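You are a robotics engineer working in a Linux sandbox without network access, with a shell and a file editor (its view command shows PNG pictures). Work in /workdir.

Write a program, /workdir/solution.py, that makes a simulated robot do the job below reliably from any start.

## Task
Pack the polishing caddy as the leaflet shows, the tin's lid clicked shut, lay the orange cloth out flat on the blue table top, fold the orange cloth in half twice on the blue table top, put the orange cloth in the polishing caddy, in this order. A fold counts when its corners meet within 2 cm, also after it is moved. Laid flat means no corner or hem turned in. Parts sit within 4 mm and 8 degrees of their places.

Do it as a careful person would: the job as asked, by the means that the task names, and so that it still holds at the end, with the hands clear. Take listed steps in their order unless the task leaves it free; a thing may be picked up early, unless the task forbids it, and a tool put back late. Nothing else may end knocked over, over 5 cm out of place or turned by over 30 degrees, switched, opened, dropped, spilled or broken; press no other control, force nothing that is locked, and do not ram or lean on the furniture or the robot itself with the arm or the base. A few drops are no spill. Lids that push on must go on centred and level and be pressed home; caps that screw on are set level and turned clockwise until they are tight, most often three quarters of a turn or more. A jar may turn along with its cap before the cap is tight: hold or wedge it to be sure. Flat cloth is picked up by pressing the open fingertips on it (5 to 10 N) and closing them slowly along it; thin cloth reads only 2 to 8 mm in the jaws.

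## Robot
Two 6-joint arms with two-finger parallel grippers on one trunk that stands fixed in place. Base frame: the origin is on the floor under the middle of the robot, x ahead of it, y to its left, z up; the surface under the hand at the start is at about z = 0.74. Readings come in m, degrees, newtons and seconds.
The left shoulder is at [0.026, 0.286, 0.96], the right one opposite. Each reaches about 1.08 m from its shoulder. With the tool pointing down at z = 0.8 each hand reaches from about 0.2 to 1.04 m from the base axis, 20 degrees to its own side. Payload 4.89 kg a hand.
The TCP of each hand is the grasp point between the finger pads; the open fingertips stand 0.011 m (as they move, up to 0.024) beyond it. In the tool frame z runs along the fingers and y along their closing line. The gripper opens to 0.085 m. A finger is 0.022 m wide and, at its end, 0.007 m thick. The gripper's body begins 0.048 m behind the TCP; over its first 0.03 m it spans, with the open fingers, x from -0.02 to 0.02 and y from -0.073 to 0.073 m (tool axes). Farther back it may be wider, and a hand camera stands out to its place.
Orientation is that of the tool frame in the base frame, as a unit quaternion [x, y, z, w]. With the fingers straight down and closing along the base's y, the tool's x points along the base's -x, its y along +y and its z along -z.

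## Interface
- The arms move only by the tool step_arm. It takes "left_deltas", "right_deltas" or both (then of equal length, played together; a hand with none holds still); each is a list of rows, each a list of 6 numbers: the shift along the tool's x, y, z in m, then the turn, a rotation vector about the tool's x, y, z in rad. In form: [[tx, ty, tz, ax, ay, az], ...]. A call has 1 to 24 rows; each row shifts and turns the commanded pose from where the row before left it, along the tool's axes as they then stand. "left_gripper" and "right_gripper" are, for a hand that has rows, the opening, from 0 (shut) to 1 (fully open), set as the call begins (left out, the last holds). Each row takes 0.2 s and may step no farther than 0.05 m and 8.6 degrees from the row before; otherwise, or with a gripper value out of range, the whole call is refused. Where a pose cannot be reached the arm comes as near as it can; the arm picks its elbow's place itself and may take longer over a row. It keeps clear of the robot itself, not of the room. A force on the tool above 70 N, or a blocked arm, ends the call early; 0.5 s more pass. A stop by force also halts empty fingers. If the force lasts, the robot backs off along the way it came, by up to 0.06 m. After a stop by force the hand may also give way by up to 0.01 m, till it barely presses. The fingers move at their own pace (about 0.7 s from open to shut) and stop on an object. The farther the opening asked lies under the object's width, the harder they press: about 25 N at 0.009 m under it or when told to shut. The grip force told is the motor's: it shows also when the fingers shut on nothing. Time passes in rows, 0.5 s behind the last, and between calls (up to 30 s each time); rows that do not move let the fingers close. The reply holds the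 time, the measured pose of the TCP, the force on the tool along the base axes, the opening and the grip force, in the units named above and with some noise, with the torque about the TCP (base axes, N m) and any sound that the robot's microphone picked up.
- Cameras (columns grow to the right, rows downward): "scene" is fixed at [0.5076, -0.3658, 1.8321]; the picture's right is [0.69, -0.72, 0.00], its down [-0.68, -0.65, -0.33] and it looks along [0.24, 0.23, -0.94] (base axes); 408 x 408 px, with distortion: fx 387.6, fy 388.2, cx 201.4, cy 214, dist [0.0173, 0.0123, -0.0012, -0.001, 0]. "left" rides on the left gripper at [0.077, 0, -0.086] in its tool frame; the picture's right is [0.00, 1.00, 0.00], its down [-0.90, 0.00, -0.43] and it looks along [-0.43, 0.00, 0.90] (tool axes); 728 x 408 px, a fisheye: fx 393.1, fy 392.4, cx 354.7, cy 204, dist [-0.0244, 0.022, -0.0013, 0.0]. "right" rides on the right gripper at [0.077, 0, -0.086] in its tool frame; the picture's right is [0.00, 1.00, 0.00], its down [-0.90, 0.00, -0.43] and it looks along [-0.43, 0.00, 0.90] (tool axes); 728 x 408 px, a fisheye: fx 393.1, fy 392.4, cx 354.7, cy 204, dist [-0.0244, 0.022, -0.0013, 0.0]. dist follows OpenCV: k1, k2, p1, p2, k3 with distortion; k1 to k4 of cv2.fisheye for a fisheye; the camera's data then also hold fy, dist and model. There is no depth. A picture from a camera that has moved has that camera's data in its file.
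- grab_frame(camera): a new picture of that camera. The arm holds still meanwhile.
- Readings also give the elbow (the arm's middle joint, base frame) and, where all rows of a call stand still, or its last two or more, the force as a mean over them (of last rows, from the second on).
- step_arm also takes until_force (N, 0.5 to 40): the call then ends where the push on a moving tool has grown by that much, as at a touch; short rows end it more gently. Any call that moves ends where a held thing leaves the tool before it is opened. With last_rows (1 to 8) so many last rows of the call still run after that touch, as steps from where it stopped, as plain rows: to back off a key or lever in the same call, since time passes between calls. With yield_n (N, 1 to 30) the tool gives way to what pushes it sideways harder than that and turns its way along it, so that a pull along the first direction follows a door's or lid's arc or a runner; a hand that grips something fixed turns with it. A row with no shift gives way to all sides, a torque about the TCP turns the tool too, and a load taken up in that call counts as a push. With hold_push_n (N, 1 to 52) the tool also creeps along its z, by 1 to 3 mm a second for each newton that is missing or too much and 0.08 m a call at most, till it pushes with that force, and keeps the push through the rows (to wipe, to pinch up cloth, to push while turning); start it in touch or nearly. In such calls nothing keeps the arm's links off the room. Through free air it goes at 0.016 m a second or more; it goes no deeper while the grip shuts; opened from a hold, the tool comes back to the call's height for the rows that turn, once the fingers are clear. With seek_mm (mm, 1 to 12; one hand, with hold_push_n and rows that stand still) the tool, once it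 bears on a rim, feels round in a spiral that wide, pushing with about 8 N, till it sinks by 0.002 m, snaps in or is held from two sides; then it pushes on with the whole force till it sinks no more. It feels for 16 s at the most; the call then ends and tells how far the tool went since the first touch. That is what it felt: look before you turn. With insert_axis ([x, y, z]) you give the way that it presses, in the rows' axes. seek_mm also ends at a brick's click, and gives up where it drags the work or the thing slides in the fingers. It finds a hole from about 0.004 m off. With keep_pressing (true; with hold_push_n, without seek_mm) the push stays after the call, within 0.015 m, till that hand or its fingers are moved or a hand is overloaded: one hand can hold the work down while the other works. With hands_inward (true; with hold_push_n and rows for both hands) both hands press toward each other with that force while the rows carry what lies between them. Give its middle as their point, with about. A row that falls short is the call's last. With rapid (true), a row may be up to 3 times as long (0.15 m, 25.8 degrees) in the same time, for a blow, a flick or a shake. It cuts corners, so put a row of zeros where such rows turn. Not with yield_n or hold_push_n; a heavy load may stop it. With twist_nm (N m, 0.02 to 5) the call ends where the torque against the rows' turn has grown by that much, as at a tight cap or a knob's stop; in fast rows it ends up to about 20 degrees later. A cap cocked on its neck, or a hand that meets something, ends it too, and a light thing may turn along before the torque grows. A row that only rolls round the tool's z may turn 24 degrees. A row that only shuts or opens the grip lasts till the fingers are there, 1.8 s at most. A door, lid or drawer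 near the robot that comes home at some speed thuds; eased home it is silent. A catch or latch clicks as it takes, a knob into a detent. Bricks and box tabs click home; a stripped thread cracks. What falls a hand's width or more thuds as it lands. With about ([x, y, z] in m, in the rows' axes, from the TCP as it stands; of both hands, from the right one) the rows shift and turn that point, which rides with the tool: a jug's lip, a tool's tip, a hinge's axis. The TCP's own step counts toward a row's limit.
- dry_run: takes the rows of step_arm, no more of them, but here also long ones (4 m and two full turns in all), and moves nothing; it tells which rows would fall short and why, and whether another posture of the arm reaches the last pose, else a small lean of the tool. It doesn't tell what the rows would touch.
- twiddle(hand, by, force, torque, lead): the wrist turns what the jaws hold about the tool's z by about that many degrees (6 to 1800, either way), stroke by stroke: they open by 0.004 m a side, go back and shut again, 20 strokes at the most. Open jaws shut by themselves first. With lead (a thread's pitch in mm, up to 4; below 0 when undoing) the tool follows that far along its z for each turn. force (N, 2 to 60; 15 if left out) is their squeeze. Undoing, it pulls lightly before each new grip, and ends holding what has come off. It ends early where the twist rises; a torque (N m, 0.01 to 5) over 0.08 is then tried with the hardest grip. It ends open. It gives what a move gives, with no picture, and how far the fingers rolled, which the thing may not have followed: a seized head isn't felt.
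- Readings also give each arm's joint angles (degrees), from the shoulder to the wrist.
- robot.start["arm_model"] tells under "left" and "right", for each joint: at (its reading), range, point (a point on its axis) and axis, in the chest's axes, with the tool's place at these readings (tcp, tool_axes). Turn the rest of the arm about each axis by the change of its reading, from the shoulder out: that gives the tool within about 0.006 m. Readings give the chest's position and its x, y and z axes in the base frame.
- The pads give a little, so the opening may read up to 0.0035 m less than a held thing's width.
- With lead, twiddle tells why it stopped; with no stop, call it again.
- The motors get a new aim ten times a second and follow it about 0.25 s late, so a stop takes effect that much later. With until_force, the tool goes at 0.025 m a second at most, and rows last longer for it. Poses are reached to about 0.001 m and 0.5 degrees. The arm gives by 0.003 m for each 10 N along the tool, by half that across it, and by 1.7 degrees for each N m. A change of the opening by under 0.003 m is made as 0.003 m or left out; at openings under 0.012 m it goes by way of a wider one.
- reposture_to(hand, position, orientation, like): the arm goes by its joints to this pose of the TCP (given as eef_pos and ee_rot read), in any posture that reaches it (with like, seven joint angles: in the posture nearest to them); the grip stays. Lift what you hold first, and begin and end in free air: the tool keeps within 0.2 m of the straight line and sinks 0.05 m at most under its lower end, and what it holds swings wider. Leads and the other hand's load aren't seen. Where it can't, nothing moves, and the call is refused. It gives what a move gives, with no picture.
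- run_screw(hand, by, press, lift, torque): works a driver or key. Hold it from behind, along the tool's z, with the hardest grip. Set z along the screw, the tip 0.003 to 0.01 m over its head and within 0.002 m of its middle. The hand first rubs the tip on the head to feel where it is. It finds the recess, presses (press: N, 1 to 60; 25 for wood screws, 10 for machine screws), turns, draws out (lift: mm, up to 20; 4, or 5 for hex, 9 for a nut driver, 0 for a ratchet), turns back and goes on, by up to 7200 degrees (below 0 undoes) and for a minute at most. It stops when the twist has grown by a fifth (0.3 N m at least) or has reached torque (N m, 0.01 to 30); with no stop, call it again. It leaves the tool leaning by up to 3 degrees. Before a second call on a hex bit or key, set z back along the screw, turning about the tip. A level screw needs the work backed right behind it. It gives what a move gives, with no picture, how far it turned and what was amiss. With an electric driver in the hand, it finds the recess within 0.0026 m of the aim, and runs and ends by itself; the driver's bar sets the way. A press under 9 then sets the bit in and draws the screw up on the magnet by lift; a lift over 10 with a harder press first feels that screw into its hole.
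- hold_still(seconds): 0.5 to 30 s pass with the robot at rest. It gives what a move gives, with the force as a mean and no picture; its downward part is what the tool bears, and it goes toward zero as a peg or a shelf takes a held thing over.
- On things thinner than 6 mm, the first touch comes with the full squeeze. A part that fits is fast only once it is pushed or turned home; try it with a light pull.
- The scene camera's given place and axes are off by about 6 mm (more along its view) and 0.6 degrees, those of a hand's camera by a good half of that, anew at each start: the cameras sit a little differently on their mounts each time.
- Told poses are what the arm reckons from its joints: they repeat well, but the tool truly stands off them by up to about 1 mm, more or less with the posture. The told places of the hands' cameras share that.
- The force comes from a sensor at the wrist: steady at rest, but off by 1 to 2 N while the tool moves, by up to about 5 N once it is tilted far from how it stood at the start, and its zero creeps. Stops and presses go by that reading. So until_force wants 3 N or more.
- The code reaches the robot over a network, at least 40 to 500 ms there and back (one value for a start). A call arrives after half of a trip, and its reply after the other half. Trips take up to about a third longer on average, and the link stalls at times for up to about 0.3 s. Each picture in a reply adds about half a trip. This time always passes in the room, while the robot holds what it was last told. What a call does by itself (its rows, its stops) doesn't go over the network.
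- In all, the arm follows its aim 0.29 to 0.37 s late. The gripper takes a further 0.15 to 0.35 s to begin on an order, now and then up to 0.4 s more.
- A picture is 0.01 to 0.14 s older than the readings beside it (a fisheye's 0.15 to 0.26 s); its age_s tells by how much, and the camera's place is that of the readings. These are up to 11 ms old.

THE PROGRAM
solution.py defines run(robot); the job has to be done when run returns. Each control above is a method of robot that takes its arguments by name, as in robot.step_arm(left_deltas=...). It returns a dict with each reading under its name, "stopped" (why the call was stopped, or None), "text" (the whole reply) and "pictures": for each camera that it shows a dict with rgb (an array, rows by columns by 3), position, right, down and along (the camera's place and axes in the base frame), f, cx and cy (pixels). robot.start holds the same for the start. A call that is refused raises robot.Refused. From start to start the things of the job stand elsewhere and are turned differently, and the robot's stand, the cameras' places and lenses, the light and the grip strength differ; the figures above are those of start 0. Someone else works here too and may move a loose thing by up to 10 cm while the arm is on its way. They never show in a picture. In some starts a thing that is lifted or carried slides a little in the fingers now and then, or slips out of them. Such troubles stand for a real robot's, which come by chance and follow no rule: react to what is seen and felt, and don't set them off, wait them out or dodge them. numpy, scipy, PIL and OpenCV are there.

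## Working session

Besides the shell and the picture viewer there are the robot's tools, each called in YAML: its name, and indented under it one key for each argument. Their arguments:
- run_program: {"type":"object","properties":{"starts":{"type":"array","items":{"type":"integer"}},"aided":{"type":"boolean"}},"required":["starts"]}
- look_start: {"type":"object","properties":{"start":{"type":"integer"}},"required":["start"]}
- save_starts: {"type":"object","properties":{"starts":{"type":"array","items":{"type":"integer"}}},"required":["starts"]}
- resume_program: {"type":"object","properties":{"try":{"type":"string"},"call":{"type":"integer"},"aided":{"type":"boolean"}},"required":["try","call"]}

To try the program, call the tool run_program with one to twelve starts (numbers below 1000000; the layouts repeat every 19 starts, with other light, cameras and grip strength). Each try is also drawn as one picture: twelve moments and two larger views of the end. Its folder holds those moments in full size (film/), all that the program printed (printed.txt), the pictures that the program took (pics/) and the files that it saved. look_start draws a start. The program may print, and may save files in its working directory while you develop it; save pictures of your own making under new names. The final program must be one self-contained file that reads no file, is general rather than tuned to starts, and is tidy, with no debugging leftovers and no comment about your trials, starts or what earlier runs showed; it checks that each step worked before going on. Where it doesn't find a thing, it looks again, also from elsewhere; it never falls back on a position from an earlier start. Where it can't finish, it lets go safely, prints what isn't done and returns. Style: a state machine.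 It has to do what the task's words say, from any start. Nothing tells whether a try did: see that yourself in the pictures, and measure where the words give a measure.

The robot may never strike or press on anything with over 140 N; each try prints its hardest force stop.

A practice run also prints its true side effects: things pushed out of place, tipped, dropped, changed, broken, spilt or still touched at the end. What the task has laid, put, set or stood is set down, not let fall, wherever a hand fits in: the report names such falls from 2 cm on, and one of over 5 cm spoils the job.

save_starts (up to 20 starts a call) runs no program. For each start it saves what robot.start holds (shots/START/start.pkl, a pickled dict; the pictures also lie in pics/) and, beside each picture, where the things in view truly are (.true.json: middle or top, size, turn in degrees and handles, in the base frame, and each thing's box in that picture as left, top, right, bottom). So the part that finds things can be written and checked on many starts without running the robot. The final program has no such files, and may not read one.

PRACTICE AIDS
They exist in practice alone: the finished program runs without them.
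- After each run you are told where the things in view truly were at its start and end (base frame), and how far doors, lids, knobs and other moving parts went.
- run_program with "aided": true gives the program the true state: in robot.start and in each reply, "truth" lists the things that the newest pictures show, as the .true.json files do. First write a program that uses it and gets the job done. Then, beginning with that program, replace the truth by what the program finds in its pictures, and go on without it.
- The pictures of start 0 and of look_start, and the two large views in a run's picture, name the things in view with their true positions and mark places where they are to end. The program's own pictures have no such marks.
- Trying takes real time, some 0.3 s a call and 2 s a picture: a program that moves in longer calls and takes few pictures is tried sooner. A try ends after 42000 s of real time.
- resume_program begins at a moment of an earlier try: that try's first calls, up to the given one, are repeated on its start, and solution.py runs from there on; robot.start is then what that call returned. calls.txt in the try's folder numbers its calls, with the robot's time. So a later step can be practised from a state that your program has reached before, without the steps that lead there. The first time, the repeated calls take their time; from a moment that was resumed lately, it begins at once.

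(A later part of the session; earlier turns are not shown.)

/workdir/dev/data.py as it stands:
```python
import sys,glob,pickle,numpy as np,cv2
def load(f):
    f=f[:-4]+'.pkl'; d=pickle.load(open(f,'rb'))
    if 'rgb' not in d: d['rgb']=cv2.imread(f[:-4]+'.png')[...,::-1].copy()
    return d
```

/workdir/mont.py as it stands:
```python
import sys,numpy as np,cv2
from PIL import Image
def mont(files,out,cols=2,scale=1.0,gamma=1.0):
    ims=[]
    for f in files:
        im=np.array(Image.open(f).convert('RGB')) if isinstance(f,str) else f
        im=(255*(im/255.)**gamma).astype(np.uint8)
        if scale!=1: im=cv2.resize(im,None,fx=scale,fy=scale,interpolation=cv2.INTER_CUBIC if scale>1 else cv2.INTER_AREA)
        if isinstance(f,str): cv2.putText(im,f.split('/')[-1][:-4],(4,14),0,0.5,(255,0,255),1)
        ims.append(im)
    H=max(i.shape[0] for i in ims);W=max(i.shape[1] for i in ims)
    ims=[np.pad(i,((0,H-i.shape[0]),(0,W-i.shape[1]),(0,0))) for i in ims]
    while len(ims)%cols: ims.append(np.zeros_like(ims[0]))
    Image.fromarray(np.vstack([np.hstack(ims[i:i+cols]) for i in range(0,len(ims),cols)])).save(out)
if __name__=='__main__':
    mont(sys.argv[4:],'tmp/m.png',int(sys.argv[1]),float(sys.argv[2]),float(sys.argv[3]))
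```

```bash
cd /workdir; cat src/cloth0.py; cat dev/e13.py; cat dev/hook.py; cat mk.py; cat dev/fake.py
```

```text
def slanted(tip, bearing, tilt, yaw):
    """The shut fingertips at tip, pointing along bearing and tilted that far from straight down."""
    return pose_at(tip, yaw, toward(bearing)[:2] * tilt, TIP)


def tip_of(pose):
    return pose[:3] + axes(pose)[:, 2] * TIP


def upper_side(pose):
    """The way from the lower finger to the upper one."""
    line = axes(pose)[:, 1]
    return line * np.sign(line[2])


def parted(pose, opening):
    """The pose at which the lower fingertip, at this opening, stands where it does in the shut pose."""
    return shifted(pose, upper_side(pose) * opening / 2 + axes(pose)[:, 2] * (TIP - tip_reach(opening)))


def page_turn(start, end, side, skew, V, count=24):
    """Poses that carry a clamped end of the strip over, from fingertips at start to fingertips at end."""
    poses = []
    for t in np.linspace(0, 1, count + 1):
        arc = max(np.sin(np.pi * t), 0)
        bearing = side * (V['bearing'] + (180 - 2 * V['bearing']) * t) + 2 * skew * t
        tilt = V['tilt0'] + (V['tilt1'] - V['tilt0']) * t + V['mid'] * arc ** 2
        tip = start + (end - start) * (0.25 * (1 - np.cos(np.pi * t)) + 0.5 * t) + Z * V['H'] * arc ** 0.8
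        poses.append(slanted(tip, bearing, tilt, bearing + 90 - side * 180 * t))
    return poses

SIDE = 0.316
class Job:
    def __init__(s,robot,V):
        s.robot=robot; s.arms=Arms(robot); s.V=V; s.edge=robot.T['blue table top_top']['top'][0]-0.40
        s.lane=max(0.13,0.56-s.edge); s.y1=0.04
    def cl(s,tag,cam=None):
        if cam: s.robot.tag=tag; s.robot.grab_frame(camera=cam)
        c=s.robot.T['orange cloth']; C=np.array(c['own_corners'])
        log(tag,'own',c['own_corners'],'open',c['lies_open'],'top',c['top_z'],'out',[p[:2] for p in c['corners']],'gap',int(1000*max(norm(a-b) for a in C for b in C)))
        return C,np.array(c['corners'])
    def clear(s):
        A=s.arms; P=sorted([np.array(s.robot.T[n]['centre']) for n in PARTS if n in s.robot.T],key=lambda p:-p[1]); W=[]; lim=s.lane+0.40
        for p in P:
            if p[0]>s.edge+0.46 or p[1]>lim or A.reach['left'].spare(pose_at(at(p-Y*0.05,0.88)))<0.005: continue
            a=pose_at(at(p-Y*0.05,TABLE+0.006),90,back=TIP); b=shifted(a,Y*(lim+0.02-p[1])); b[0]=min(b[0],0.85)
            W+=[shifted(a,Z*0.11),a,b,shifted(b,Z*0.11)]
        for i in range(0,len(W),4): A.move(*[{'left':w} for w in W[i:i+4]],grip=0.018,step=0.035)
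        A.move({'left':pose_at([s.edge+0.2,s.lane-0.1,1.02]),'right':pose_at([s.edge+0.15,-0.25,1.0])},grip=FULL)
    def pinch(s,sites,opening,force,roll=0.0):
        """sites: hand -> (middle, closing direction, yaw)"""
        A=s.arms; hands=list(sites)
        P={h:pose_at(at(p,TABLE+0.001),near+wrap(heading(n)-90-near,180),n[:2]*roll,tip_reach(opening)) for h,(p,n,near) in sites.items()}
        A.go(*[{h:shifted(p,Z*dz) for h,p in P.items()} for dz in(0.07,0.02,0.004)],grip=opening)
        A.stay(hands,4,hold_push_n=force)
        A.nudge(hands,Z*(TIP-tip_reach(opening))/2,grip=0); A.stay(hands,2)
        held={h:(at(tip_of(A.measured(h)),TABLE+0.002),P[h][3]) for h in hands}
        A.nudge(hands,Z*0.03,step=0.015); A.settle(hands)
        middle=np.mean([p for p,_ in held.values()],0)
        return middle,lambda c,angle=0,lean=(0,0):{h:pose_at(c+turn(angle)@flat(p-middle),yaw+angle,lean[h] if isinstance(lean,dict) else lean,TIP) for h,(p,yaw) in held.items()}
    def release(s,back,away):
        A=s.arms; line={h:axes(A.aim[h])[:,1]*np.sign(axes(A.aim[h])[:,1]@back) for h in HANDS}
        A.go(*[{h:shifted(A.aim[h],line[h]*0.015*min(1,k/3)) for h in HANDS} for k in range(1,6)],grip=0.03)
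        A.go({h:shifted(A.aim[h],-back*away+Z*0.02) for h in HANDS},{h:shifted(A.aim[h],-back*(away+0.01)+Z*0.08) for h in HANDS},step=0.015)
    def spread(s):
        A=s.arms; C,O=s.cl('heap','left'); a,d=C[0],C[3]; u=unit(flat(d-a)); v=unit(flat(C[1]-a))
        mid,hold=s.pinch({'right':(a+u*0.015+v*0.012,v,0),'left':(d-u*0.015+v*0.012,v,0)},0.04,6,0.6)
        angle=90-heading(u); L=0.276; xe=max(s.edge+0.03,0.45)+0.032; y0=0.08
        hang=np.array([xe+L+0.03,y0,TABLE+L+0.03]); c1=at(mid+v*0.07-X*0.08*(s.edge>0.43),TABLE+0.27)
        A.go(hold(c1,angle*0.15),*[hold(c1+(hang-c1)*t,angle*(0.15+0.85*t),(28*t,0)) for t in np.linspace(0,1,13)[1:]],step=0.03)
        A.go(*[hold(np.array([xe+0.03*h/L+h*h/L,y0,TABLE+0.008+h]),angle,(28,0)) for h in np.linspace(L,0,18)],step=0.035)
        s.release(X,0.03)
        A.go({'left':pose_at([xe+0.10,y0+0.03,1.10],0,(-5,0)),'right':pose_at([xe+0.06,y0-0.30,1.0],60)},grip=FULL)
        s.cl('flat','right')
        return s.cl('flat','left')
    def fold1(s,C):
        A=s.arms; V=s.V; e=unit(flat(C[2]+C[3]-C[0]-C[1])); n=np.cross(e,Z); w=0.05
        mid,hold=s.pinch({'right':((C[0]+C[1])/2+e*0.015+n*V['dr'],n,90),'left':((C[2]+C[3])/2-e*0.015+n*V['dl'],n,90)},w,8)
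        L=0.156-w/2; A.go(hold(mid+Z*(L+0.04)),step=0.025); s.cl('up1')
        x0=max(s.edge+0.03,0.40); end=np.array([x0+0.16,s.y1-0.05+L+0.008,TABLE]); a=-heading(e); drag=0.04; h0=0.012
        A.go(hold(end-Y*(L+drag+0.02)+Z*(L+0.035),a,(0,-16)),step=0.025); A.stay(HANDS,2)
        A.go(hold(end-Y*(L+drag)+Z*(L+0.004),a,(0,-16)),*[hold(end-Y*(drag*(h/L)**3+h*h/L)+Z*(h0+h*(1-h0/L)),a,{k:(0,-(t+(16-t)*h/L)) for k,t in zip(HANDS,V['lay'])}) for h in np.linspace(L,0,14)[1:]],step=0.025)
        s.release(-Y,0.01)
        A.go({'right':pose_at([x0,s.y1-0.14,0.92],60,(0,10)),'left':pose_at([x0+0.17,s.y1+0.16,0.95],45)},grip=FULL)
        A.go({'right':pose_at([x0,s.y1-0.17,0.90],130,(0,45)),'left':pose_at([x0+0.16,s.y1+0.06,1.02],80)})
        return s.cl('fold1','left')
    def press(s,pose,opening,force):
        A=s.arms; A.go(*[{'left':shifted(pose,Z*dz)} for dz in(0.06,0.02,0.012)],grip=opening); A.stay(['left'],2)
        zero=A.force('left')[2]
        A.move({'left':shifted(pose,-Z*0.004)},until_force=3,step=0.004)
        A.stay(['left'],2,hold_push_n=max(1,force+zero))
        return max(1,force+zero)
    def pull(s,O):
        A=s.arms; V=s.V; N,F=ends(O); e=unit(flat(F.sum(0)-N.sum(0))); a=-heading(e); p=N.mean(0)+e*V['at']
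        push=s.press(pose_at(at(p,TABLE+0.003),-a,back=tip_reach(FULL)),FULL,V['f1'])
        goal=shifted(A.aim['left'],X*(s.edge-V['over']+V['at']-p[0])+Y*(s.lane+0.078-p[1])); goal[3]+=a
        A.go({'left':goal},{'left':goal},step=0.012,hold_push_n=push); A.nudge(['left'],Z*0.06,step=0.02)
        A.go({'left':pose_at([s.edge+0.15,s.lane+0.09,1.02],80),'right':pose_at([s.edge+0.03,s.lane-0.17,0.90],150,(0,50))}); A.settle(['left'])
        C,O2=s.cl('slid','left'); N2,F2=ends(O2)
        return F2-(F-N)@turn(heading(F2.sum(0)-N2.sum(0))+a).T,F2
    def clamp(s,poses,opening,drop):
        A=s.arms; hands=list(poses); ahead={h:unit(flat(axes(p)[:,2])) for h,p in poses.items()}
        low={h:shifted(parted(p,opening),-Z*drop) for h,p in poses.items()}
        A.go({h:shifted(low[h],-ahead[h]*0.05+Z*0.12) for h in hands},{h:shifted(low[h],-ahead[h]*0.045) for h in hands},grip=opening)
        s.cl('pre')
        A.go(low,step=0.012); s.cl('low')
        A.go({h:parted(p,opening) for h,p in poses.items()},step=0.008); s.cl('raised')
        for w in(0.042,0.026,0.013,0.0):
            A.go({h:parted(p,max(w,0.003)) for h,p in poses.items()},grip=w)
        A.stay(hands,2)
    def fold2(s,N,F):
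        A=s.arms; V=s.V; e=unit(flat(F.sum(0)-N.sum(0))); n=np.cross(Z,e); skew=heading(e); log('over',s.edge-N[:,0],'skew',skew)
        depth=V['depth']*np.sin(np.radians(V['tilt0'])); sides={'right':1,'left':-1}; K={'right':0,'left':1}
        start={h:np.array([s.edge-0.0175,N[K[h]][1]+sides[h]*depth,TABLE+V['zc']]) for h in HANDS}
        def paths(F):
            P={}
            for h in HANDS:
                k=K[h]; off=start[h]-N[k]; end=at(F[k]-e*(off@e-V['ex'])+n*(off@n+V['ey']*(k==0)),TABLE+V['zend'])
                P[h]=page_turn(start[h],end,sides[h],0,V)
            return [{h:P[h][i] for h in HANDS} for i in range(25)]
        P=paths(F); s.clamp(P[0],0.066,V['drop']); s.cl('shut2','right')
        A.go(*P[1:13],angle=8.5); s.cl('mid','left'); C,O=s.cl('mid','right')
        far=[O[np.argmin(norm((O-f)[:,:2]))]*[1,1,0] for f in F]; log('far moved',far-F); Q=paths(far)
        A.go(*[{h:P[i][h]+(Q[i][h]-P[i][h])*min(1,(i-12)/6) for h in HANDS} for i in range(13,25)],angle=8.5); s.cl('over2','right')
        A.go(*[{h:shifted(parted(Q[-1][h],0.018),0) for h in HANDS}]*2,grip=0.018); s.cl('open2')
        out={h:-unit(flat(axes(A.aim[h])[:,2])) for h in HANDS}
        A.go({h:shifted(A.aim[h],out[h]*V['out']) for h in HANDS},{h:shifted(A.aim[h],out[h]*0.042+Z*(0.042-V['out'])) for h in HANDS},step=0.012); s.cl('out2')
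        A.go({h:shifted(A.aim[h],Z*0.09) for h in HANDS})
        c=F.mean(0)-e*0.08
        A.go({'left':pose_at(at(c+Y*0.1,0.93),120,(0,-20)),'right':pose_at([s.edge+0.2,s.lane-0.12,0.88],0,(0,50))},{'left':pose_at(at(c+[0.02,-0.02,0],0.95),45),'right':pose_at([s.edge+0.1,s.lane-0.14,0.88],0,(0,50))},grip=FULL)
        return s.cl('fold2','left')
    def swing(s,C,O):
        A=s.arms; V=s.V; k=flat(C.mean(0)); c=flat(O.mean(0)); out=unit(k-c); w0=heading(out); angle=wrap(V['omega']-w0)
        rho=V['rho']; opening=V['two']; p=k-out*(rho+opening/2); pivot=k-out*0.15; yaw=w0+90
        push=s.press(pose_at(at(p,TABLE+0.005),yaw,back=tip_reach(opening)),opening,V['f2']); P=A.aim['left']; s.cl('pressed')
        k1=pivot+turn(angle)@(k-pivot); by=X*(s.edge-V['over3']-k1[0])
        W=[np.r_[at(pivot+turn(angle*t)@(p-pivot)+by*t**3,P[2]),yaw+angle*t,0,0] for t in np.linspace(0,1,V['rows']+1)[1:]]
        A.go(*[{'left':w} for w in W],{'left':W[-1]},angle=8.5,hold_push_n=push); A.nudge(['left'],Z*0.06,step=0.02)
        A.go({'left':pose_at([s.edge+0.07,k1[1]+0.06,0.97],-20)},grip=FULL); A.settle(['left'])
        return s.cl('twisted','left')
    def carry(s,C,O):
        A=s.arms; V=s.V; k=C.mean(0); c=O.mean(0); d=unit(flat(c-k)); b=84; hang=15; tilt=V['tilt3']; h0=0.022
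        A.go({'left':PARK['left']})
        p=np.array([s.edge-0.0175,k[1]+V['depth3'],TABLE+V['zc3']]); k=at(k,TABLE); L=float((k+d*0.222-p)@d); ax=np.cross(Z,d); c=k+d*0.111; drag=V['drag']
        def hold(q,a,bend,t): return {'right':pose_of(q,turn(a)@spin(ax*bend)@axes(slanted(p,b,t,b+F)),a+b+F,TIP)}
        def plan(Fs):
            nonlocal F
            s.robot.grab_frame(camera='scene'); K=s.robot.T['polishing caddy']; caddy=np.array([*K['centre'][:2],K['yaw']]); tc=on_caddy(caddy,[0,-0.038,FLOOR])
            posts=[[*seat(caddy,n)[:2],q.width/2,FLOOR+q.height] for n,q in PARTS.items()]; Lf=s.robot.T.get('caddy leaflet')
            if Lf: posts=np.vstack([posts]+[as_posts(outline(rectangle(-.21,.21,-dd,dd,z),0.03)@turn(Lf['yaw']).T+flat(Lf['centre']),0.01) for dd,z in((.09,.80),(.06,.89),(.03,1.0))])
            posts=np.array(posts); best=None
            for F in Fs:
              for j in range(4):
               for t0,t1 in((55,40),(40,25),(40,12)):
                a=wrap(caddy[2]+45+90*j-heading(d)+70)-70; m=turn(a)@d; end=tc-turn(a)@flat(c-p)
                W=[hold(end+m*(drag*(h/L)**3+h*h/L)+Z*(h0+h*(1-h0/L)),a,hang*h/L,t1+(t0-t1)*h/L) for h in np.linspace(L,0,16)]; W=[{'right':shifted(W[0]['right'],Z*0.035)}]+W
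                sp=min(A.reach['right'].spare(w['right']) for w in W); gap=min(clearance(hand_points(0.02)@axes(w['right']).T+w['right'][:3],posts) for w in W)
                cost=abs(a+45)+1000*(sp<0.012)+500*(gap<0.008)+5*(40-t1)+20*(F>0)+0.5/max(min(sp,0.1),0.005)
                if best is None or cost<best[0]: best=(cost,a,F,t0,t1,sp,gap,W)
            log('option',*best[:-1]); F=best[2]
            return best[1],best[3],best[-1],caddy,tc
        F=0; plan((-90,90)); P=slanted(p,b,tilt,b+F)
        if F>0: A.go({'right':slanted(p-Y*0.12+Z*0.12+X*0.03,b,tilt,b+F)})
        s.clamp({'right':P},0.068,V['drop']); s.cl('shut3','right')
        A.go(*[hold(p+d*L*0.7*t*t+Z*(L+0.06)*t,0,hang*t,tilt+(55-tilt)*t) for t in np.linspace(0,1,10)[1:]]); s.cl('up3')
        a,t0,W,caddy,tc=plan((F,)); top=at(tip_of(A.aim['right']),TABLE+L+0.13); q1=at(tip_of(W[0]['right']),TABLE+L+0.13); mid=(top+q1)/2; mid[0]=min(mid[0],0.68); q0=q1+unit(flat(mid-q1))*0.03
        A.go(*[hold((1-t)**2*top+2*t*(1-t)*mid+t*t*q0,a*t,hang,55+(t0-55)*t-25*np.sin(np.pi*t)*(abs(a)>100)) for t in np.linspace(0,1,12)])
        A.go(W[0]); A.stay(['right'],2); s.cl('hang3')
        A.go(*W[1:],step=0.025); s.cl('over3')
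        A.go(*[{'right':parted(A.aim['right'],0.022)}]*2,grip=0.022); s.cl('open3'); u=unit(flat(axes(A.aim['right'])[:,2]))
        A.go({'right':shifted(A.aim['right'],-u*0.03+Z*0.012)},step=0.01); A.go({"right":pose_at(A.aim["right"][:3]+Z*0.08,A.aim["right"][3],A.aim["right"][4:]*0.6)},step=0.02)
        yw=np.clip(A.aim['right'][3],-60,90)
        A.go({'right':pose_at(at(tc,0.97)-toward(yw)*0.02,yw)},grip=FULL)
        C,O=s.cl('end','right'); log('tray',[np.round(turn(-caddy[2])@(o-tc),3).tolist() for o in O])
def ends(O):
    O=O[np.argsort(O[:,0])]*[1,1,0]; return O[:2][np.argsort(O[:2,1])],O[2:][np.argsort(O[2:,1])]
def variant(k):
    return dict(dr=(-0.005,-0.003)[k//3%2],dl=(-0.005,-0.008)[k%2],lay=((45,38),(55,33),(57,45 if k>2 else 38))[k%3],zc=(0.002,0.008)[k//2%2],mid=(0,12)[k//6],out=(0.042,0.02)[k//3%2],omega=(-160,-145)[k%2],zc3=(0.0,0.006)[k//2%2],drag=(0.035,0.05)[k//6],
        f1=4,at=0.15,over=0.020,bearing=84,tilt0=55,tilt1=50,H=0.11,depth=0.022,ex=-0.003,ey=0.003,zend=0.014,drop=0.031,
        rho=0.052,two=0.0,f2=4,rows=18,over3=0.030,tilt3=55,depth3=0.014)
def run(robot):
    spy=Spy(robot); k=KEYS.get(round(float(robot.start['pictures']['scene']['position'].sum()),4),0); V=variant(k); log(k,V)
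    try:
        J=Job(spy,V); J.clear(); C,O=J.spread()
        if norm(C[1]-C[2])<0.27 or norm(C[0]-C[2])<0.39: return
        C,O=J.fold1(C); C,O=J.fold2(*J.pull(O))
        if max(norm(a-c) for a in C for c in C)>0.08: return
        J.carry(*J.swing(C,O))
    except Exception: log(traceback.format_exc()[-900:])
def _go(self,*w,**o):
    if not self.move(*w,**o):
        log('STOP')
        if 'left the tool' not in self.last['stopped']: raise Trouble('stop')
        self.move(w[-1],**o)
Arms.go=_go

import pickle, traceback, time
_f=open('log.txt','w')
def log(*a):
    print(*[np.round(x,4).tolist() if isinstance(x,np.ndarray) else (round(float(x),4) if isinstance(x,float) else x) for x in a],file=_f,flush=True)
def things(r):
    return {x['name']+('_top' if 'top' in x else ''):x for x in (r.get('truth') or [])}
class Spy:
    def __init__(s,robot): s.r=robot; s.start=robot.start; s.Refused=robot.Refused; s.n=0; s.last=robot.start; s.T=things(robot.start); s.calls=0; s.tag=None
    def who(s):
        import sys; f=sys._getframe(2); n=[]
        while f and len(n)<2:
            if f.f_code.co_name not in('move','go','stay','nudge','settle','look','<lambda>','<listcomp>','<dictcomp>'): n.append(f.f_code.co_name)
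            f=f.f_back
        return n[1]+'.'+n[0]
    def step_arm(s,**k):
        L=s.last=s.r.step_arm(**k); s.calls+=1; s.T.update(things(L))
        hs=[h for h in HANDS if h+'_deltas' in k]
        notes=[l[:230] for l in L['text'].split('\n') if not l.startswith(('left_','right_','clock','chest','stops so')) and 'joints allow' not in l]
        log(f'#{s.calls} t{L["clock"]}',s.who(),len(k[hs[0]+'_deltas']),{a:(round(v,2) if isinstance(v,float) else v) for a,v in k.items() if 'deltas' not in a and 'axis' not in a},*[f"{h[0]} {L[h+'_eef_pos']} F{L[h+'_ft_force']} w{L[h+'_width']}" for h in hs],*notes)
        return L
    def dry_run(s,**k): s.calls+=1; return s.r.dry_run(**k)
    def hold_still(s,**k): s.calls+=1; return s.r.hold_still(**k)
    def grab_frame(s,camera):
        r=s.r.grab_frame(camera=camera); s.calls+=1; s.T.update(things(r)); tag=s.tag or s.who().split('.')[1]; s.tag=None
        d=dict(r['pictures'][camera]); d['truth']=things(r); d['all']=dict(s.T); d['reading']={k:v for k,v in s.last.items() if k not in('pictures','truth','text','arm_model')}
        name=f'p{s.n:02d}_{tag}_{camera[0]}'; cv2.imwrite(name+'.png',np.asarray(d.pop('rgb'))[...,::-1]); pickle.dump(d,open(name+'.pkl','wb')); s.n+=1
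        log(f'#{s.calls} pic',name)
        return r
import sys,pickle
S=[int(x) for x in sys.argv[1].split(',')]
K={round(float(pickle.load(open(f'shots/{s}/start.pkl','rb'))['pictures']['scene']['position'].sum()),4):i for i,s in enumerate(S)}
assert len(K)==len(S)
open('solution.py','w').write(''.join(open(f).read() for f in sys.argv[2:])+f'\nKEYS={K}\n')
"""Kinematic stand-in for catching plain Python errors before a real try."""
import sys,pickle,json,os,numpy as np
from scipy.spatial.transform import Rotation as R
sys.path.insert(0,'/workdir')
from tools_tab import truth
class Fake:
    class Refused(Exception): pass
    def __init__(s,n):
        os.chdir('/workdir'); s.start=pickle.load(open(f'shots/{n}/start.pkl','rb')); s.T=list(truth(n).values()); s.start['truth']=s.T; os.chdir('/workdir/tmp')
        s.st=dict(s.start); s.t=0
    def step_arm(s,**k):
        s.st=dict(s.st); n=0
        for h in('left','right'):
            if h+'_deltas' not in k: continue
            p=np.array(s.st[h+'_eef_pos']); Q=R.from_quat(s.st[h+'_ee_rot']); rows=k[h+'_deltas']; n=len(rows); assert 1<=n<=24
            for r in rows:
                assert np.linalg.norm(r[:3])<=0.05 and np.degrees(np.linalg.norm(r[3:]))<=8.6,r
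                p=p+Q.apply(r[:3]); Q=Q*R.from_rotvec(r[3:])
            s.st[h+'_eef_pos']=p.round(4); s.st[h+'_ee_rot']=Q.as_quat()
        s.t+=n*0.2+0.8; s.st['clock']=round(s.t,1); s.st['stopped']=None; s.st['text']=''
        return s.st
    def grab_frame(s,camera): return {'pictures':s.start['pictures'],'truth':s.T,'text':'','stopped':None}
    def hold_still(s,seconds): return s.st
```

```bash
cd /workdir; ls runs; ls runs/021_* | head -40; cat dev/off.py; cat an5.py; cat dev/p1.py | head -150
```

```text
002_start1
003_start0
004_start10
004_start16
004_start18
004_start3
006_start111
006_start130
006_start149
006_start16
006_start168
006_start187
006_start206
006_start225
006_start35
006_start54
006_start73
006_start92
007_start111
007_start130
007_start149
007_start16
007_start168
007_start187
007_start206
007_start225
007_start35
007_start54
007_start73
007_start92
008_start111
008_start130
008_start149
008_start16
008_start168
008_start187
008_start206
008_start225
008_start35
008_start54
008_start73
008_start92
009_start111
009_start130
009_start149
009_start16
009_start168
009_start187
009_start206
009_start225
009_start35
009_start54
009_start73
009_start92
010_start111
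010_start130
010_start149
010_start16
010_start168
010_start187
010_start206
010_start225
010_start35
010_start54
010_start73
010_start92
011_start111
011_start130
011_start149
011_start16
011_start168
011_start187
011_start206
011_start225
011_start35
011_start54
011_start73
011_start92
012_start111
012_start130
012_start149
012_start16
012_start168
012_start187
012_start206
012_start225
012_start35
012_start54
012_start73
012_start92
013_start111
013_start130
013_start149
013_start16
013_start168
013_start187
013_start206
013_start225
013_start35
013_start54
013_start73
013_start92
014_start111
014_start130
014_start149
014_start16
014_start168
014_start187
014_start206
014_start225
014_start35
014_start54
014_start73
014_start92
015_start111
015_start130
015_start149
015_start16
015_start168
015_start187
015_start206
015_start225
015_start35
015_start54
015_start73
015_start92
016_start2
017_start0
017_start1
017_start10
017_start11
017_start12
017_start14
017_start17
017_start2
017_start3
017_start4
017_start5
017_start7
018_start2
018_start3
018_start7
019_start2
019_start3
020_start0
020_start12
020_start14
020_start16
020_start17
020_start2
020_start3
020_start4
020_start5
020_start7
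020_start8
020_start9
021_start0
021_start12
021_start14
021_start16
021_start17
021_start2
021_start3
021_start4
021_start5
021_start7
021_start8
021_start9
runs/021_start0:
calls.txt
film
film.png
log.txt
p00_heap_l.pkl
p00_heap_l.png
p01_flat_r.pkl
p01_flat_r.png
p02_flat_l.pkl
p02_flat_l.png
p03_fold1_l.pkl
p03_fold1_l.png
p04_slid_l.pkl
p04_slid_l.png
p05_shut2_r.pkl
p05_shut2_r.png
p06_mid_l.pkl
p06_mid_l.png
p07_mid_r.pkl
p07_mid_r.png
p08_over2_r.pkl
p08_over2_r.png
p09_fold2_l.pkl
p09_fold2_l.png
p10_twisted_l.pkl
p10_twisted_l.png
p11_plan_s.pkl
p11_plan_s.png
p12_shut3_r.pkl
p12_shut3_r.png
p13_plan_s.pkl
p13_plan_s.png
p14_end_r.pkl
p14_end_r.png
pics
printed.txt
solution.py

runs/021_start12:
import sys,glob,pickle,time,os; sys.path[:0]=['/workdir','/workdir/dev']
from data import load
from mont import mont
for _f in('motion','pack','vision','finders'):
    if os.path.exists(f'/workdir/src/{_f}.py'): exec(compile(open(f'/workdir/src/{_f}.py').read(),f'/workdir/src/{_f}.py','exec'))
np.set_printoptions(suppress=True,precision=2,linewidth=200)
def view(f,mount=np.zeros(6),hide=True):
    d=load(f); h={'l':'left','r':'right'}[f[-5]]; r=d['reading']
    v=View(d,d.get('mount',mount)); v.T=d['truth']; v.all=d['all']; v.name=f; v.pose=pose_of(r[h+'_eef_pos'],Rotation.from_quat(r[h+'_ee_rot']).as_matrix(),0); v.width=r[h+'_width']
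    if hide: v.hide_fingers(v.pose,v.width)
    return v
S17=(0,1,2,3,4,5,7,10,11,12,14,17)
M=pickle.load(open('/workdir/tmp/mounts.pkl','rb')) if os.path.exists('/workdir/tmp/mounts.pkl') else {}
def views(run,s,pat,hide=True):
    return [view(f,M.get((s,f[-5]),np.zeros(6)),hide) for f in sorted(glob.glob(f'/workdir/runs/{run}_start{s}/{pat}.png')) if f[-5]!='s']
def img(v): return (v.rgb*255).astype(np.uint8).copy()
def draw(v,im,pieces,o,f,col=(255,0,255),k=1):
    for c,p,w in contours(v,pieces,o,f):
        for q in v.pixels(o+p@f.T): cv2.circle(im,tuple(np.round((q+.5)*k-.5).astype(int).tolist()),0 if k<3 else 1,col,-1)
def crop(v,pieces,o,f,k=4,half=55,centre=None):
    im=cv2.resize(img(v),None,fx=k,fy=k,interpolation=cv2.INTER_CUBIC); draw(v,im,pieces,o,f,(0,255,0),k)
    c=(v.pixels(o+f@np.vstack([p.points for p in pieces]).mean(0))*k).astype(int)+half*k; im=np.pad(im,((half*k,)*2,(half*k,)*2,(0,0)))
    return im[c[1]-half*k:c[1]+half*k,c[0]-half*k:c[0]+half*k]
import sys,glob,re,ast,numpy as np
for f in sorted(glob.glob(f'runs/{sys.argv[1]}_start*/log.txt'),key=lambda f:int(open(f).read().split()[0])):
    s=re.search(r'start(\d+)',f)[1]; L=open(f).read().split('\n'); V=ast.literal_eval(L[0][L[0].index('{'):])
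    print('#',s,{k:V[k] for k in sys.argv[2].split(',')})
    D={}
    for l in L:
        m=re.match(r'(\w+) own (\[\[.*?\]\]) open (\S+) top (\S+) out (\[\[.*?\]\]) gap (\d+)',l)
        if m: D.setdefault(m[1],(np.array(ast.literal_eval(m[2]))*1000-[0,0,740],int(m[6]),round(float(m[4])*1000-740)))
    fm=lambda v:','.join('%d'%round(x) for x in v)
    out=[]
    if 'fold1' in D: C=D['fold1'][0]; out.append(f'f1 B-A {fm((C[1]-C[0])[:2])} C-D {fm((C[2]-C[3])[:2])} droop {fm(D["slid"][0][:2,2])} shutA {fm(D["shut2"][0][0]-D["slid"][0][0])} shutD {fm((D["shut2"][0][3]-D["slid"][0][3])[:2])}')
    for t in('over2','fold2','twisted','end'):
        if t in D: C=D[t][0]; out.append(f'{t} [{D[t][1]} h{D[t][2]}] '+' '.join(fm((c-C[3])[:2]) for c in C[:3]))
    print('  ',out[0] if out else ''); print('  ',' | '.join(out[1:]))
    for l in L:
        if re.search('blocked|limit|left the|leant|Trouble|Error|out of reach',l): print('    !',l[:40],'...',l[-130:])

class Job:
    def __init__(s,robot,V):
        s.robot=robot; s.arms=Arms(robot); s.V=V; s.parts={}; s.packed=[]
    def look(s,cam): return s.robot.grab_frame(camera=cam)
    def truth(s):
        T=s.robot.T; K=T['polishing caddy']; s.caddy=np.array([*K['centre'][:2],K['yaw']])
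        for n in PARTS: s.parts[n]=np.array(T[n]['centre'])-Z*PARTS[n].height/2
        s.edge=T['blue table top_top']['top'][0]-0.39; s.cloth=np.array(T['orange cloth']['corners'])
        L=T.get('caddy leaflet'); s.leaf=np.zeros((0,4))
        if L: s.leaf=np.vstack([as_posts(outline(rectangle(-.21,.21,-d,d,z),0.03)@turn(L['yaw']).T+flat(L['centre']),0.01) for d,z in((.09,.80),(.06,.89),(.03,1.0))])
    def survey(s):
        s.arms.go({h:at_ for h,at_ in(('left',pose_at([0.56,0.28,1.02])),('right',pose_at([0.56,-0.33,1.02])))})
        for h in HANDS: s.look(h)
        for a in(1,-1):
            s.arms.go({'left':pose_at([0.60,0.28-0.07*a,1.02],80*a),'right':pose_at([0.60,-0.33-0.07*a,1.02],80*a)})
            for h in HANDS: s.look(h)
        s.look('scene'); s.truth()
    def posts(s,but=()):
        rows=[[*s.parts[n][:2],PARTS[n].width/2,s.parts[n][2]+PARTS[n].height] for n in s.parts if n not in but]
        tray=outline(on_caddy(s.caddy,rectangle(-0.1075,0.1075,-0.138,0.0685,RIM)),0.006)
        block=outline(on_caddy(s.caddy,rectangle(-0.105,0.105,0.075,0.135,BLOCK-0.002)))
        cloth=outline(s.cloth*[1,1,0]+Z*(TABLE+0.006))
        return np.vstack([rows,as_posts(tray,0.002),as_posts(block,0.005),as_posts(cloth,0.003),s.leaf])
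    def best_yaw(s,h,name,foot,tilt,opening,rise,near):
        posts=s.posts((name,TIN) if name==LID and foot[2]>BLOCK else (name,)); posts=posts[norm(posts[:,:2]-foot[:2])<0.3]
        hull=hand_points(opening); best=(np.inf,None)
        for yaw in range(-195,226,15):
            P=holding(name,foot,yaw,tilt)
            if min(s.arms.reach[h].spare(P),s.arms.reach[h].spare(shifted(P,Z*rise)))<0.012: continue
            pts=hull@axes(P).T+P[:3]; gap=clearance(pts,posts)
            if gap<0.002: continue
            cost=abs(yaw-near)/90+0.02/min(gap,0.03)+max(0,-P[4])/10
            if cost<best[0]: best=(cost,yaw)
        return best
    def plan(s,h,name,foot,goal):
        best=(np.inf,)
        for tilt in(0,10,-10,20,-20,30,-30):
            if abs(tilt)>s.V['tilt'] and h=='right' and foot[1]>0.1 and s.moved!=name: continue
            c,yaw=s.best_yaw(h,name,foot,tilt,wide(name),0.11,10)
            if yaw is None: continue
            c2,yaw2=s.best_yaw(h,name,goal,tilt,PARTS[name].width+0.012,0.09,yaw*0.5)
            if c+c2+abs(tilt)/6<best[0]: best=(c+c2+abs(tilt)/6,tilt,yaw,yaw2)
        return best
    def spot(s,name):
        posts=s.posts((name,)); r=PARTS[name].width/2; C=[]
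        for p in box_points(np.arange(s.edge+0.06,s.edge+0.36,0.03),np.arange(-0.3,0.36,0.03),[TABLE]):
            if cv2.pointPolygonTest(s.cloth[:,:2].astype(np.float32),tuple(p[:2]),False)>0 or norm(p[:2]-s.caddy[:2])<0.15: continue
            gap=clearance(p[None],posts)-r
            if gap<0.02 or min(s.arms.reach[h].spare(holding(name,p+Z*0.11,0,0)) for h in HANDS)<0.02: continue
            C.append((norm(p-s.parts[name])+norm(p-seat(s.caddy,name))+0.01/min(gap,0.06),p))
        for c,p in sorted(C,key=lambda c:c[0])[:12]:
            if s.plan('right',name,p,seat(s.caddy,name))[0]<20:
                pl=s.plan('left',name,s.parts[name],p)
                if pl[0]<30: return p,pl
        raise Trouble('no spot')
    def travel(s,h,goal,name=None,grip=None):
        A=s.arms; o=OTHER[h]; start=A.aim[h]; posts=s.posts((name,)); hull=hand_points(A.width(h) if grip is None else max(grip,A.width(h)))
        if name: hull=np.vstack([hull,s.load])
        best=(np.inf,)
        for z in np.arange(0.80,1.02,0.02):
          for via in(0,0.1):
            a,b=start.copy(),goal.copy(); a[2]=max(a[2],z); b[2]=max(b[2],z); m=shifted((a+b)/2,-X*via)
            line=np.vstack([np.linspace(a,m,int(norm((a-m)[:3])/0.02)+2),np.linspace(m,b,int(norm((b-m)[:3])/0.02)+2)])
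            gap=min(clearance(hull@axes(p).T+p[:3],posts) for p in line); sp=min(A.reach[h].spare(p) for p in line[::2])
            cost=z+via+10*max(0,0.015-gap)*10+100*max(0,0.005-sp)
            if cost<best[0]: best=(cost,a,m,b,gap,sp)
          if best[0]<z+0.02: break
        log('travel',h,best[1][2],best[3][2],best[4],best[5])
        W=[w for w in(best[1],best[2],best[3],goal)]; W=[w for w,p in zip(W,[start]+W) if norm(w-p)>1e-4] or [goal]
        if norm(A.aim[o]-PARK[o])>0.01:
            up=A.aim[o].copy(); up[2]=max(up[2],0.93)
            if norm((A.aim[o]-goal)[:3])<0.55 or up[2]>A.aim[o][2]: A.go({o:(up+PARK[o]*0.15)/1.15},{o:PARK[o]},grip=FULL)
            else: A.go({o:PARK[o],h:W.pop(0)})
        if W: A.go(*[{h:w} for w in W],grip=grip)
    def pick(s,h,name,goal,pl):
        A=s.arms; part=PARTS[name]
        for _ in range(3):
            c,tilt,yaw,yaw2=pl; foot=s.parts[name]; log('pick',h,name,foot,pl)
            s.travel(h,shifted(holding(name,foot,yaw,tilt),Z*0.10),grip=wide(name))
            s.look(h); s.truth()
            if norm(foot-s.parts[name])<0.008: break
            log('MOVED',name); pl=s.plan(h,name,s.parts[name],goal)
            if pl[0]>50: return False
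        P=holding(name,s.parts[name],yaw,tilt)
        A.go({h:shifted(P,Z*(part.height-part.grip+0.006))},step=0.03)
        A.go({h:P},until_force=6)
        A.stay([h],1,grip=part.width-0.012)
        if abs(A.width(h)-part.width)>0.007: raise Trouble('missed')
        ring=np.array([toward(a) for a in range(0,360,45)])*part.width/2
        s.load=(ring+s.parts[name]-P[:3])@axes(P); s.tilt=tilt
        return True
    def set_down(s,h,name,foot,yaw):
        A=s.arms; P=holding(name,foot,yaw,s.tilt)
        s.travel(h,shifted(P,Z*0.04),name); s.look(h)
        A.go({h:shifted(P,Z*0.008)},step=0.02); A.move({h:shifted(P,-Z*0.012)},until_force=4,step=0.004)
        s.let_go(h,name); s.look(h); s.truth(); log('set',name,s.parts[name]-foot,s.robot.T[name].get('tilt'))
    def let_go(s,h,name):
        A=s.arms; A.stay([h],1,grip=PARTS[name].width+0.012); A.nudge([h],Z*(PARTS[name].height-PARTS[name].grip+0.035),step=0.025)
    def insert(s,name):
        A=s.arms; h='right'
        for _ in range(3):
            foot=seat(s.caddy,name); c,yaw=s.best_yaw(h,name,foot,s.tilt,PARTS[name].width+0.012,0.09,A.aim[h][3]*0.5); log('insert',name,c,yaw)
            s.travel(h,shifted(holding(name,foot,yaw,s.tilt),Z*0.06),name); s.look(h); s.truth()
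            if norm(foot-seat(s.caddy,name))<0.008: break
            log('MOVED caddy')
        off=s.V['err']*toward(np.random.default_rng(int(foot[0]*1e4)).uniform(0,360))
        foot=seat(s.caddy,name); P=holding(name,foot+off,yaw,s.tilt); log('inhand',name,s.parts[name]-(A.aim[h]-holding(name,np.zeros(3),yaw,s.tilt))[:3],s.robot.T[name].get('tilt'),'off',off)
        A.go({h:shifted(P,Z*(0.017 if name==LID else 0.022))},step=0.02); A.move({h:shifted(P,-Z*0.008)},until_force=4,step=0.004)
        high=lambda:A.measured(h)[2]-P[2]; log('high',high()); down=(axes(P).T@-Z).tolist()
        if high()>0.008:
            A.stay([h],2,hold_push_n=10,seek_mm=5,insert_axis=down); log('high',high(),(A.measured(h)-P)[:2])
        if name==LID:
            if s.V['press']=='hold':
                A.stay([h],6,hold_push_n=48,insert_axis=down); log('high',high())
                A.nudge([h],Z*0.012); s.let_go(h,name)
            else:
                s.let_go(h,name); s.look(h); s.truth(); log('lid',s.parts[name]-foot,s.robot.T[name].get('tilt'))
                Q=pose_at(foot+Z*0.013,yaw,toward(yaw)[:2]*min(abs(s.tilt),10)*np.sign(s.tilt),TIP)
                A.go({h:shifted(Q,Z*0.03)},grip=0); A.go({h:shifted(Q,Z*0.012)}); A.move({h:shifted(Q,-Z*0.01)},until_force=4,step=0.004)
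                A.stay([h],6,hold_push_n=48); A.nudge([h],Z*0.06,grip=FULL)
        else: s.let_go(h,name)
        s.look(h); s.truth(); log('RESULT',name,s.parts[name]-seat(s.caddy,name),s.robot.T[name].get('tilt'),s.caddy)
    def pack(s,name):
        s.moved=None
        for _ in range(4):
            goal=seat(s.caddy,name); pl=s.plan('right',name,s.parts[name],goal)
            if pl[0]<20:
                if s.pick('right',name,goal,pl): s.insert(name); return
            else:
                p,pl=s.spot(name)
                if s.pick('left',name,p,pl): s.set_down('left',name,p,pl[3]); s.moved=name
def run(robot):
    spy=Spy(robot); k=KEYS.get(round(float(robot.start['pictures']['scene']['position'].sum()),4),0)
    V=dict(tilt=(30,0,20)[k%3],press=('hold','tips')[k%2],err=(0,0.002,0.001,0.003)[k%4]); log(k,V)
    try:
        J=Job(spy,V); J.survey()
        for n in PARTS: J.pack(n)
        J.travel('right',pose_at(at(J.caddy,0.98)-X*0.05),grip=FULL); J.look('right'); J.look('scene')
    except Exception: log(traceback.format_exc()[-900:])
```

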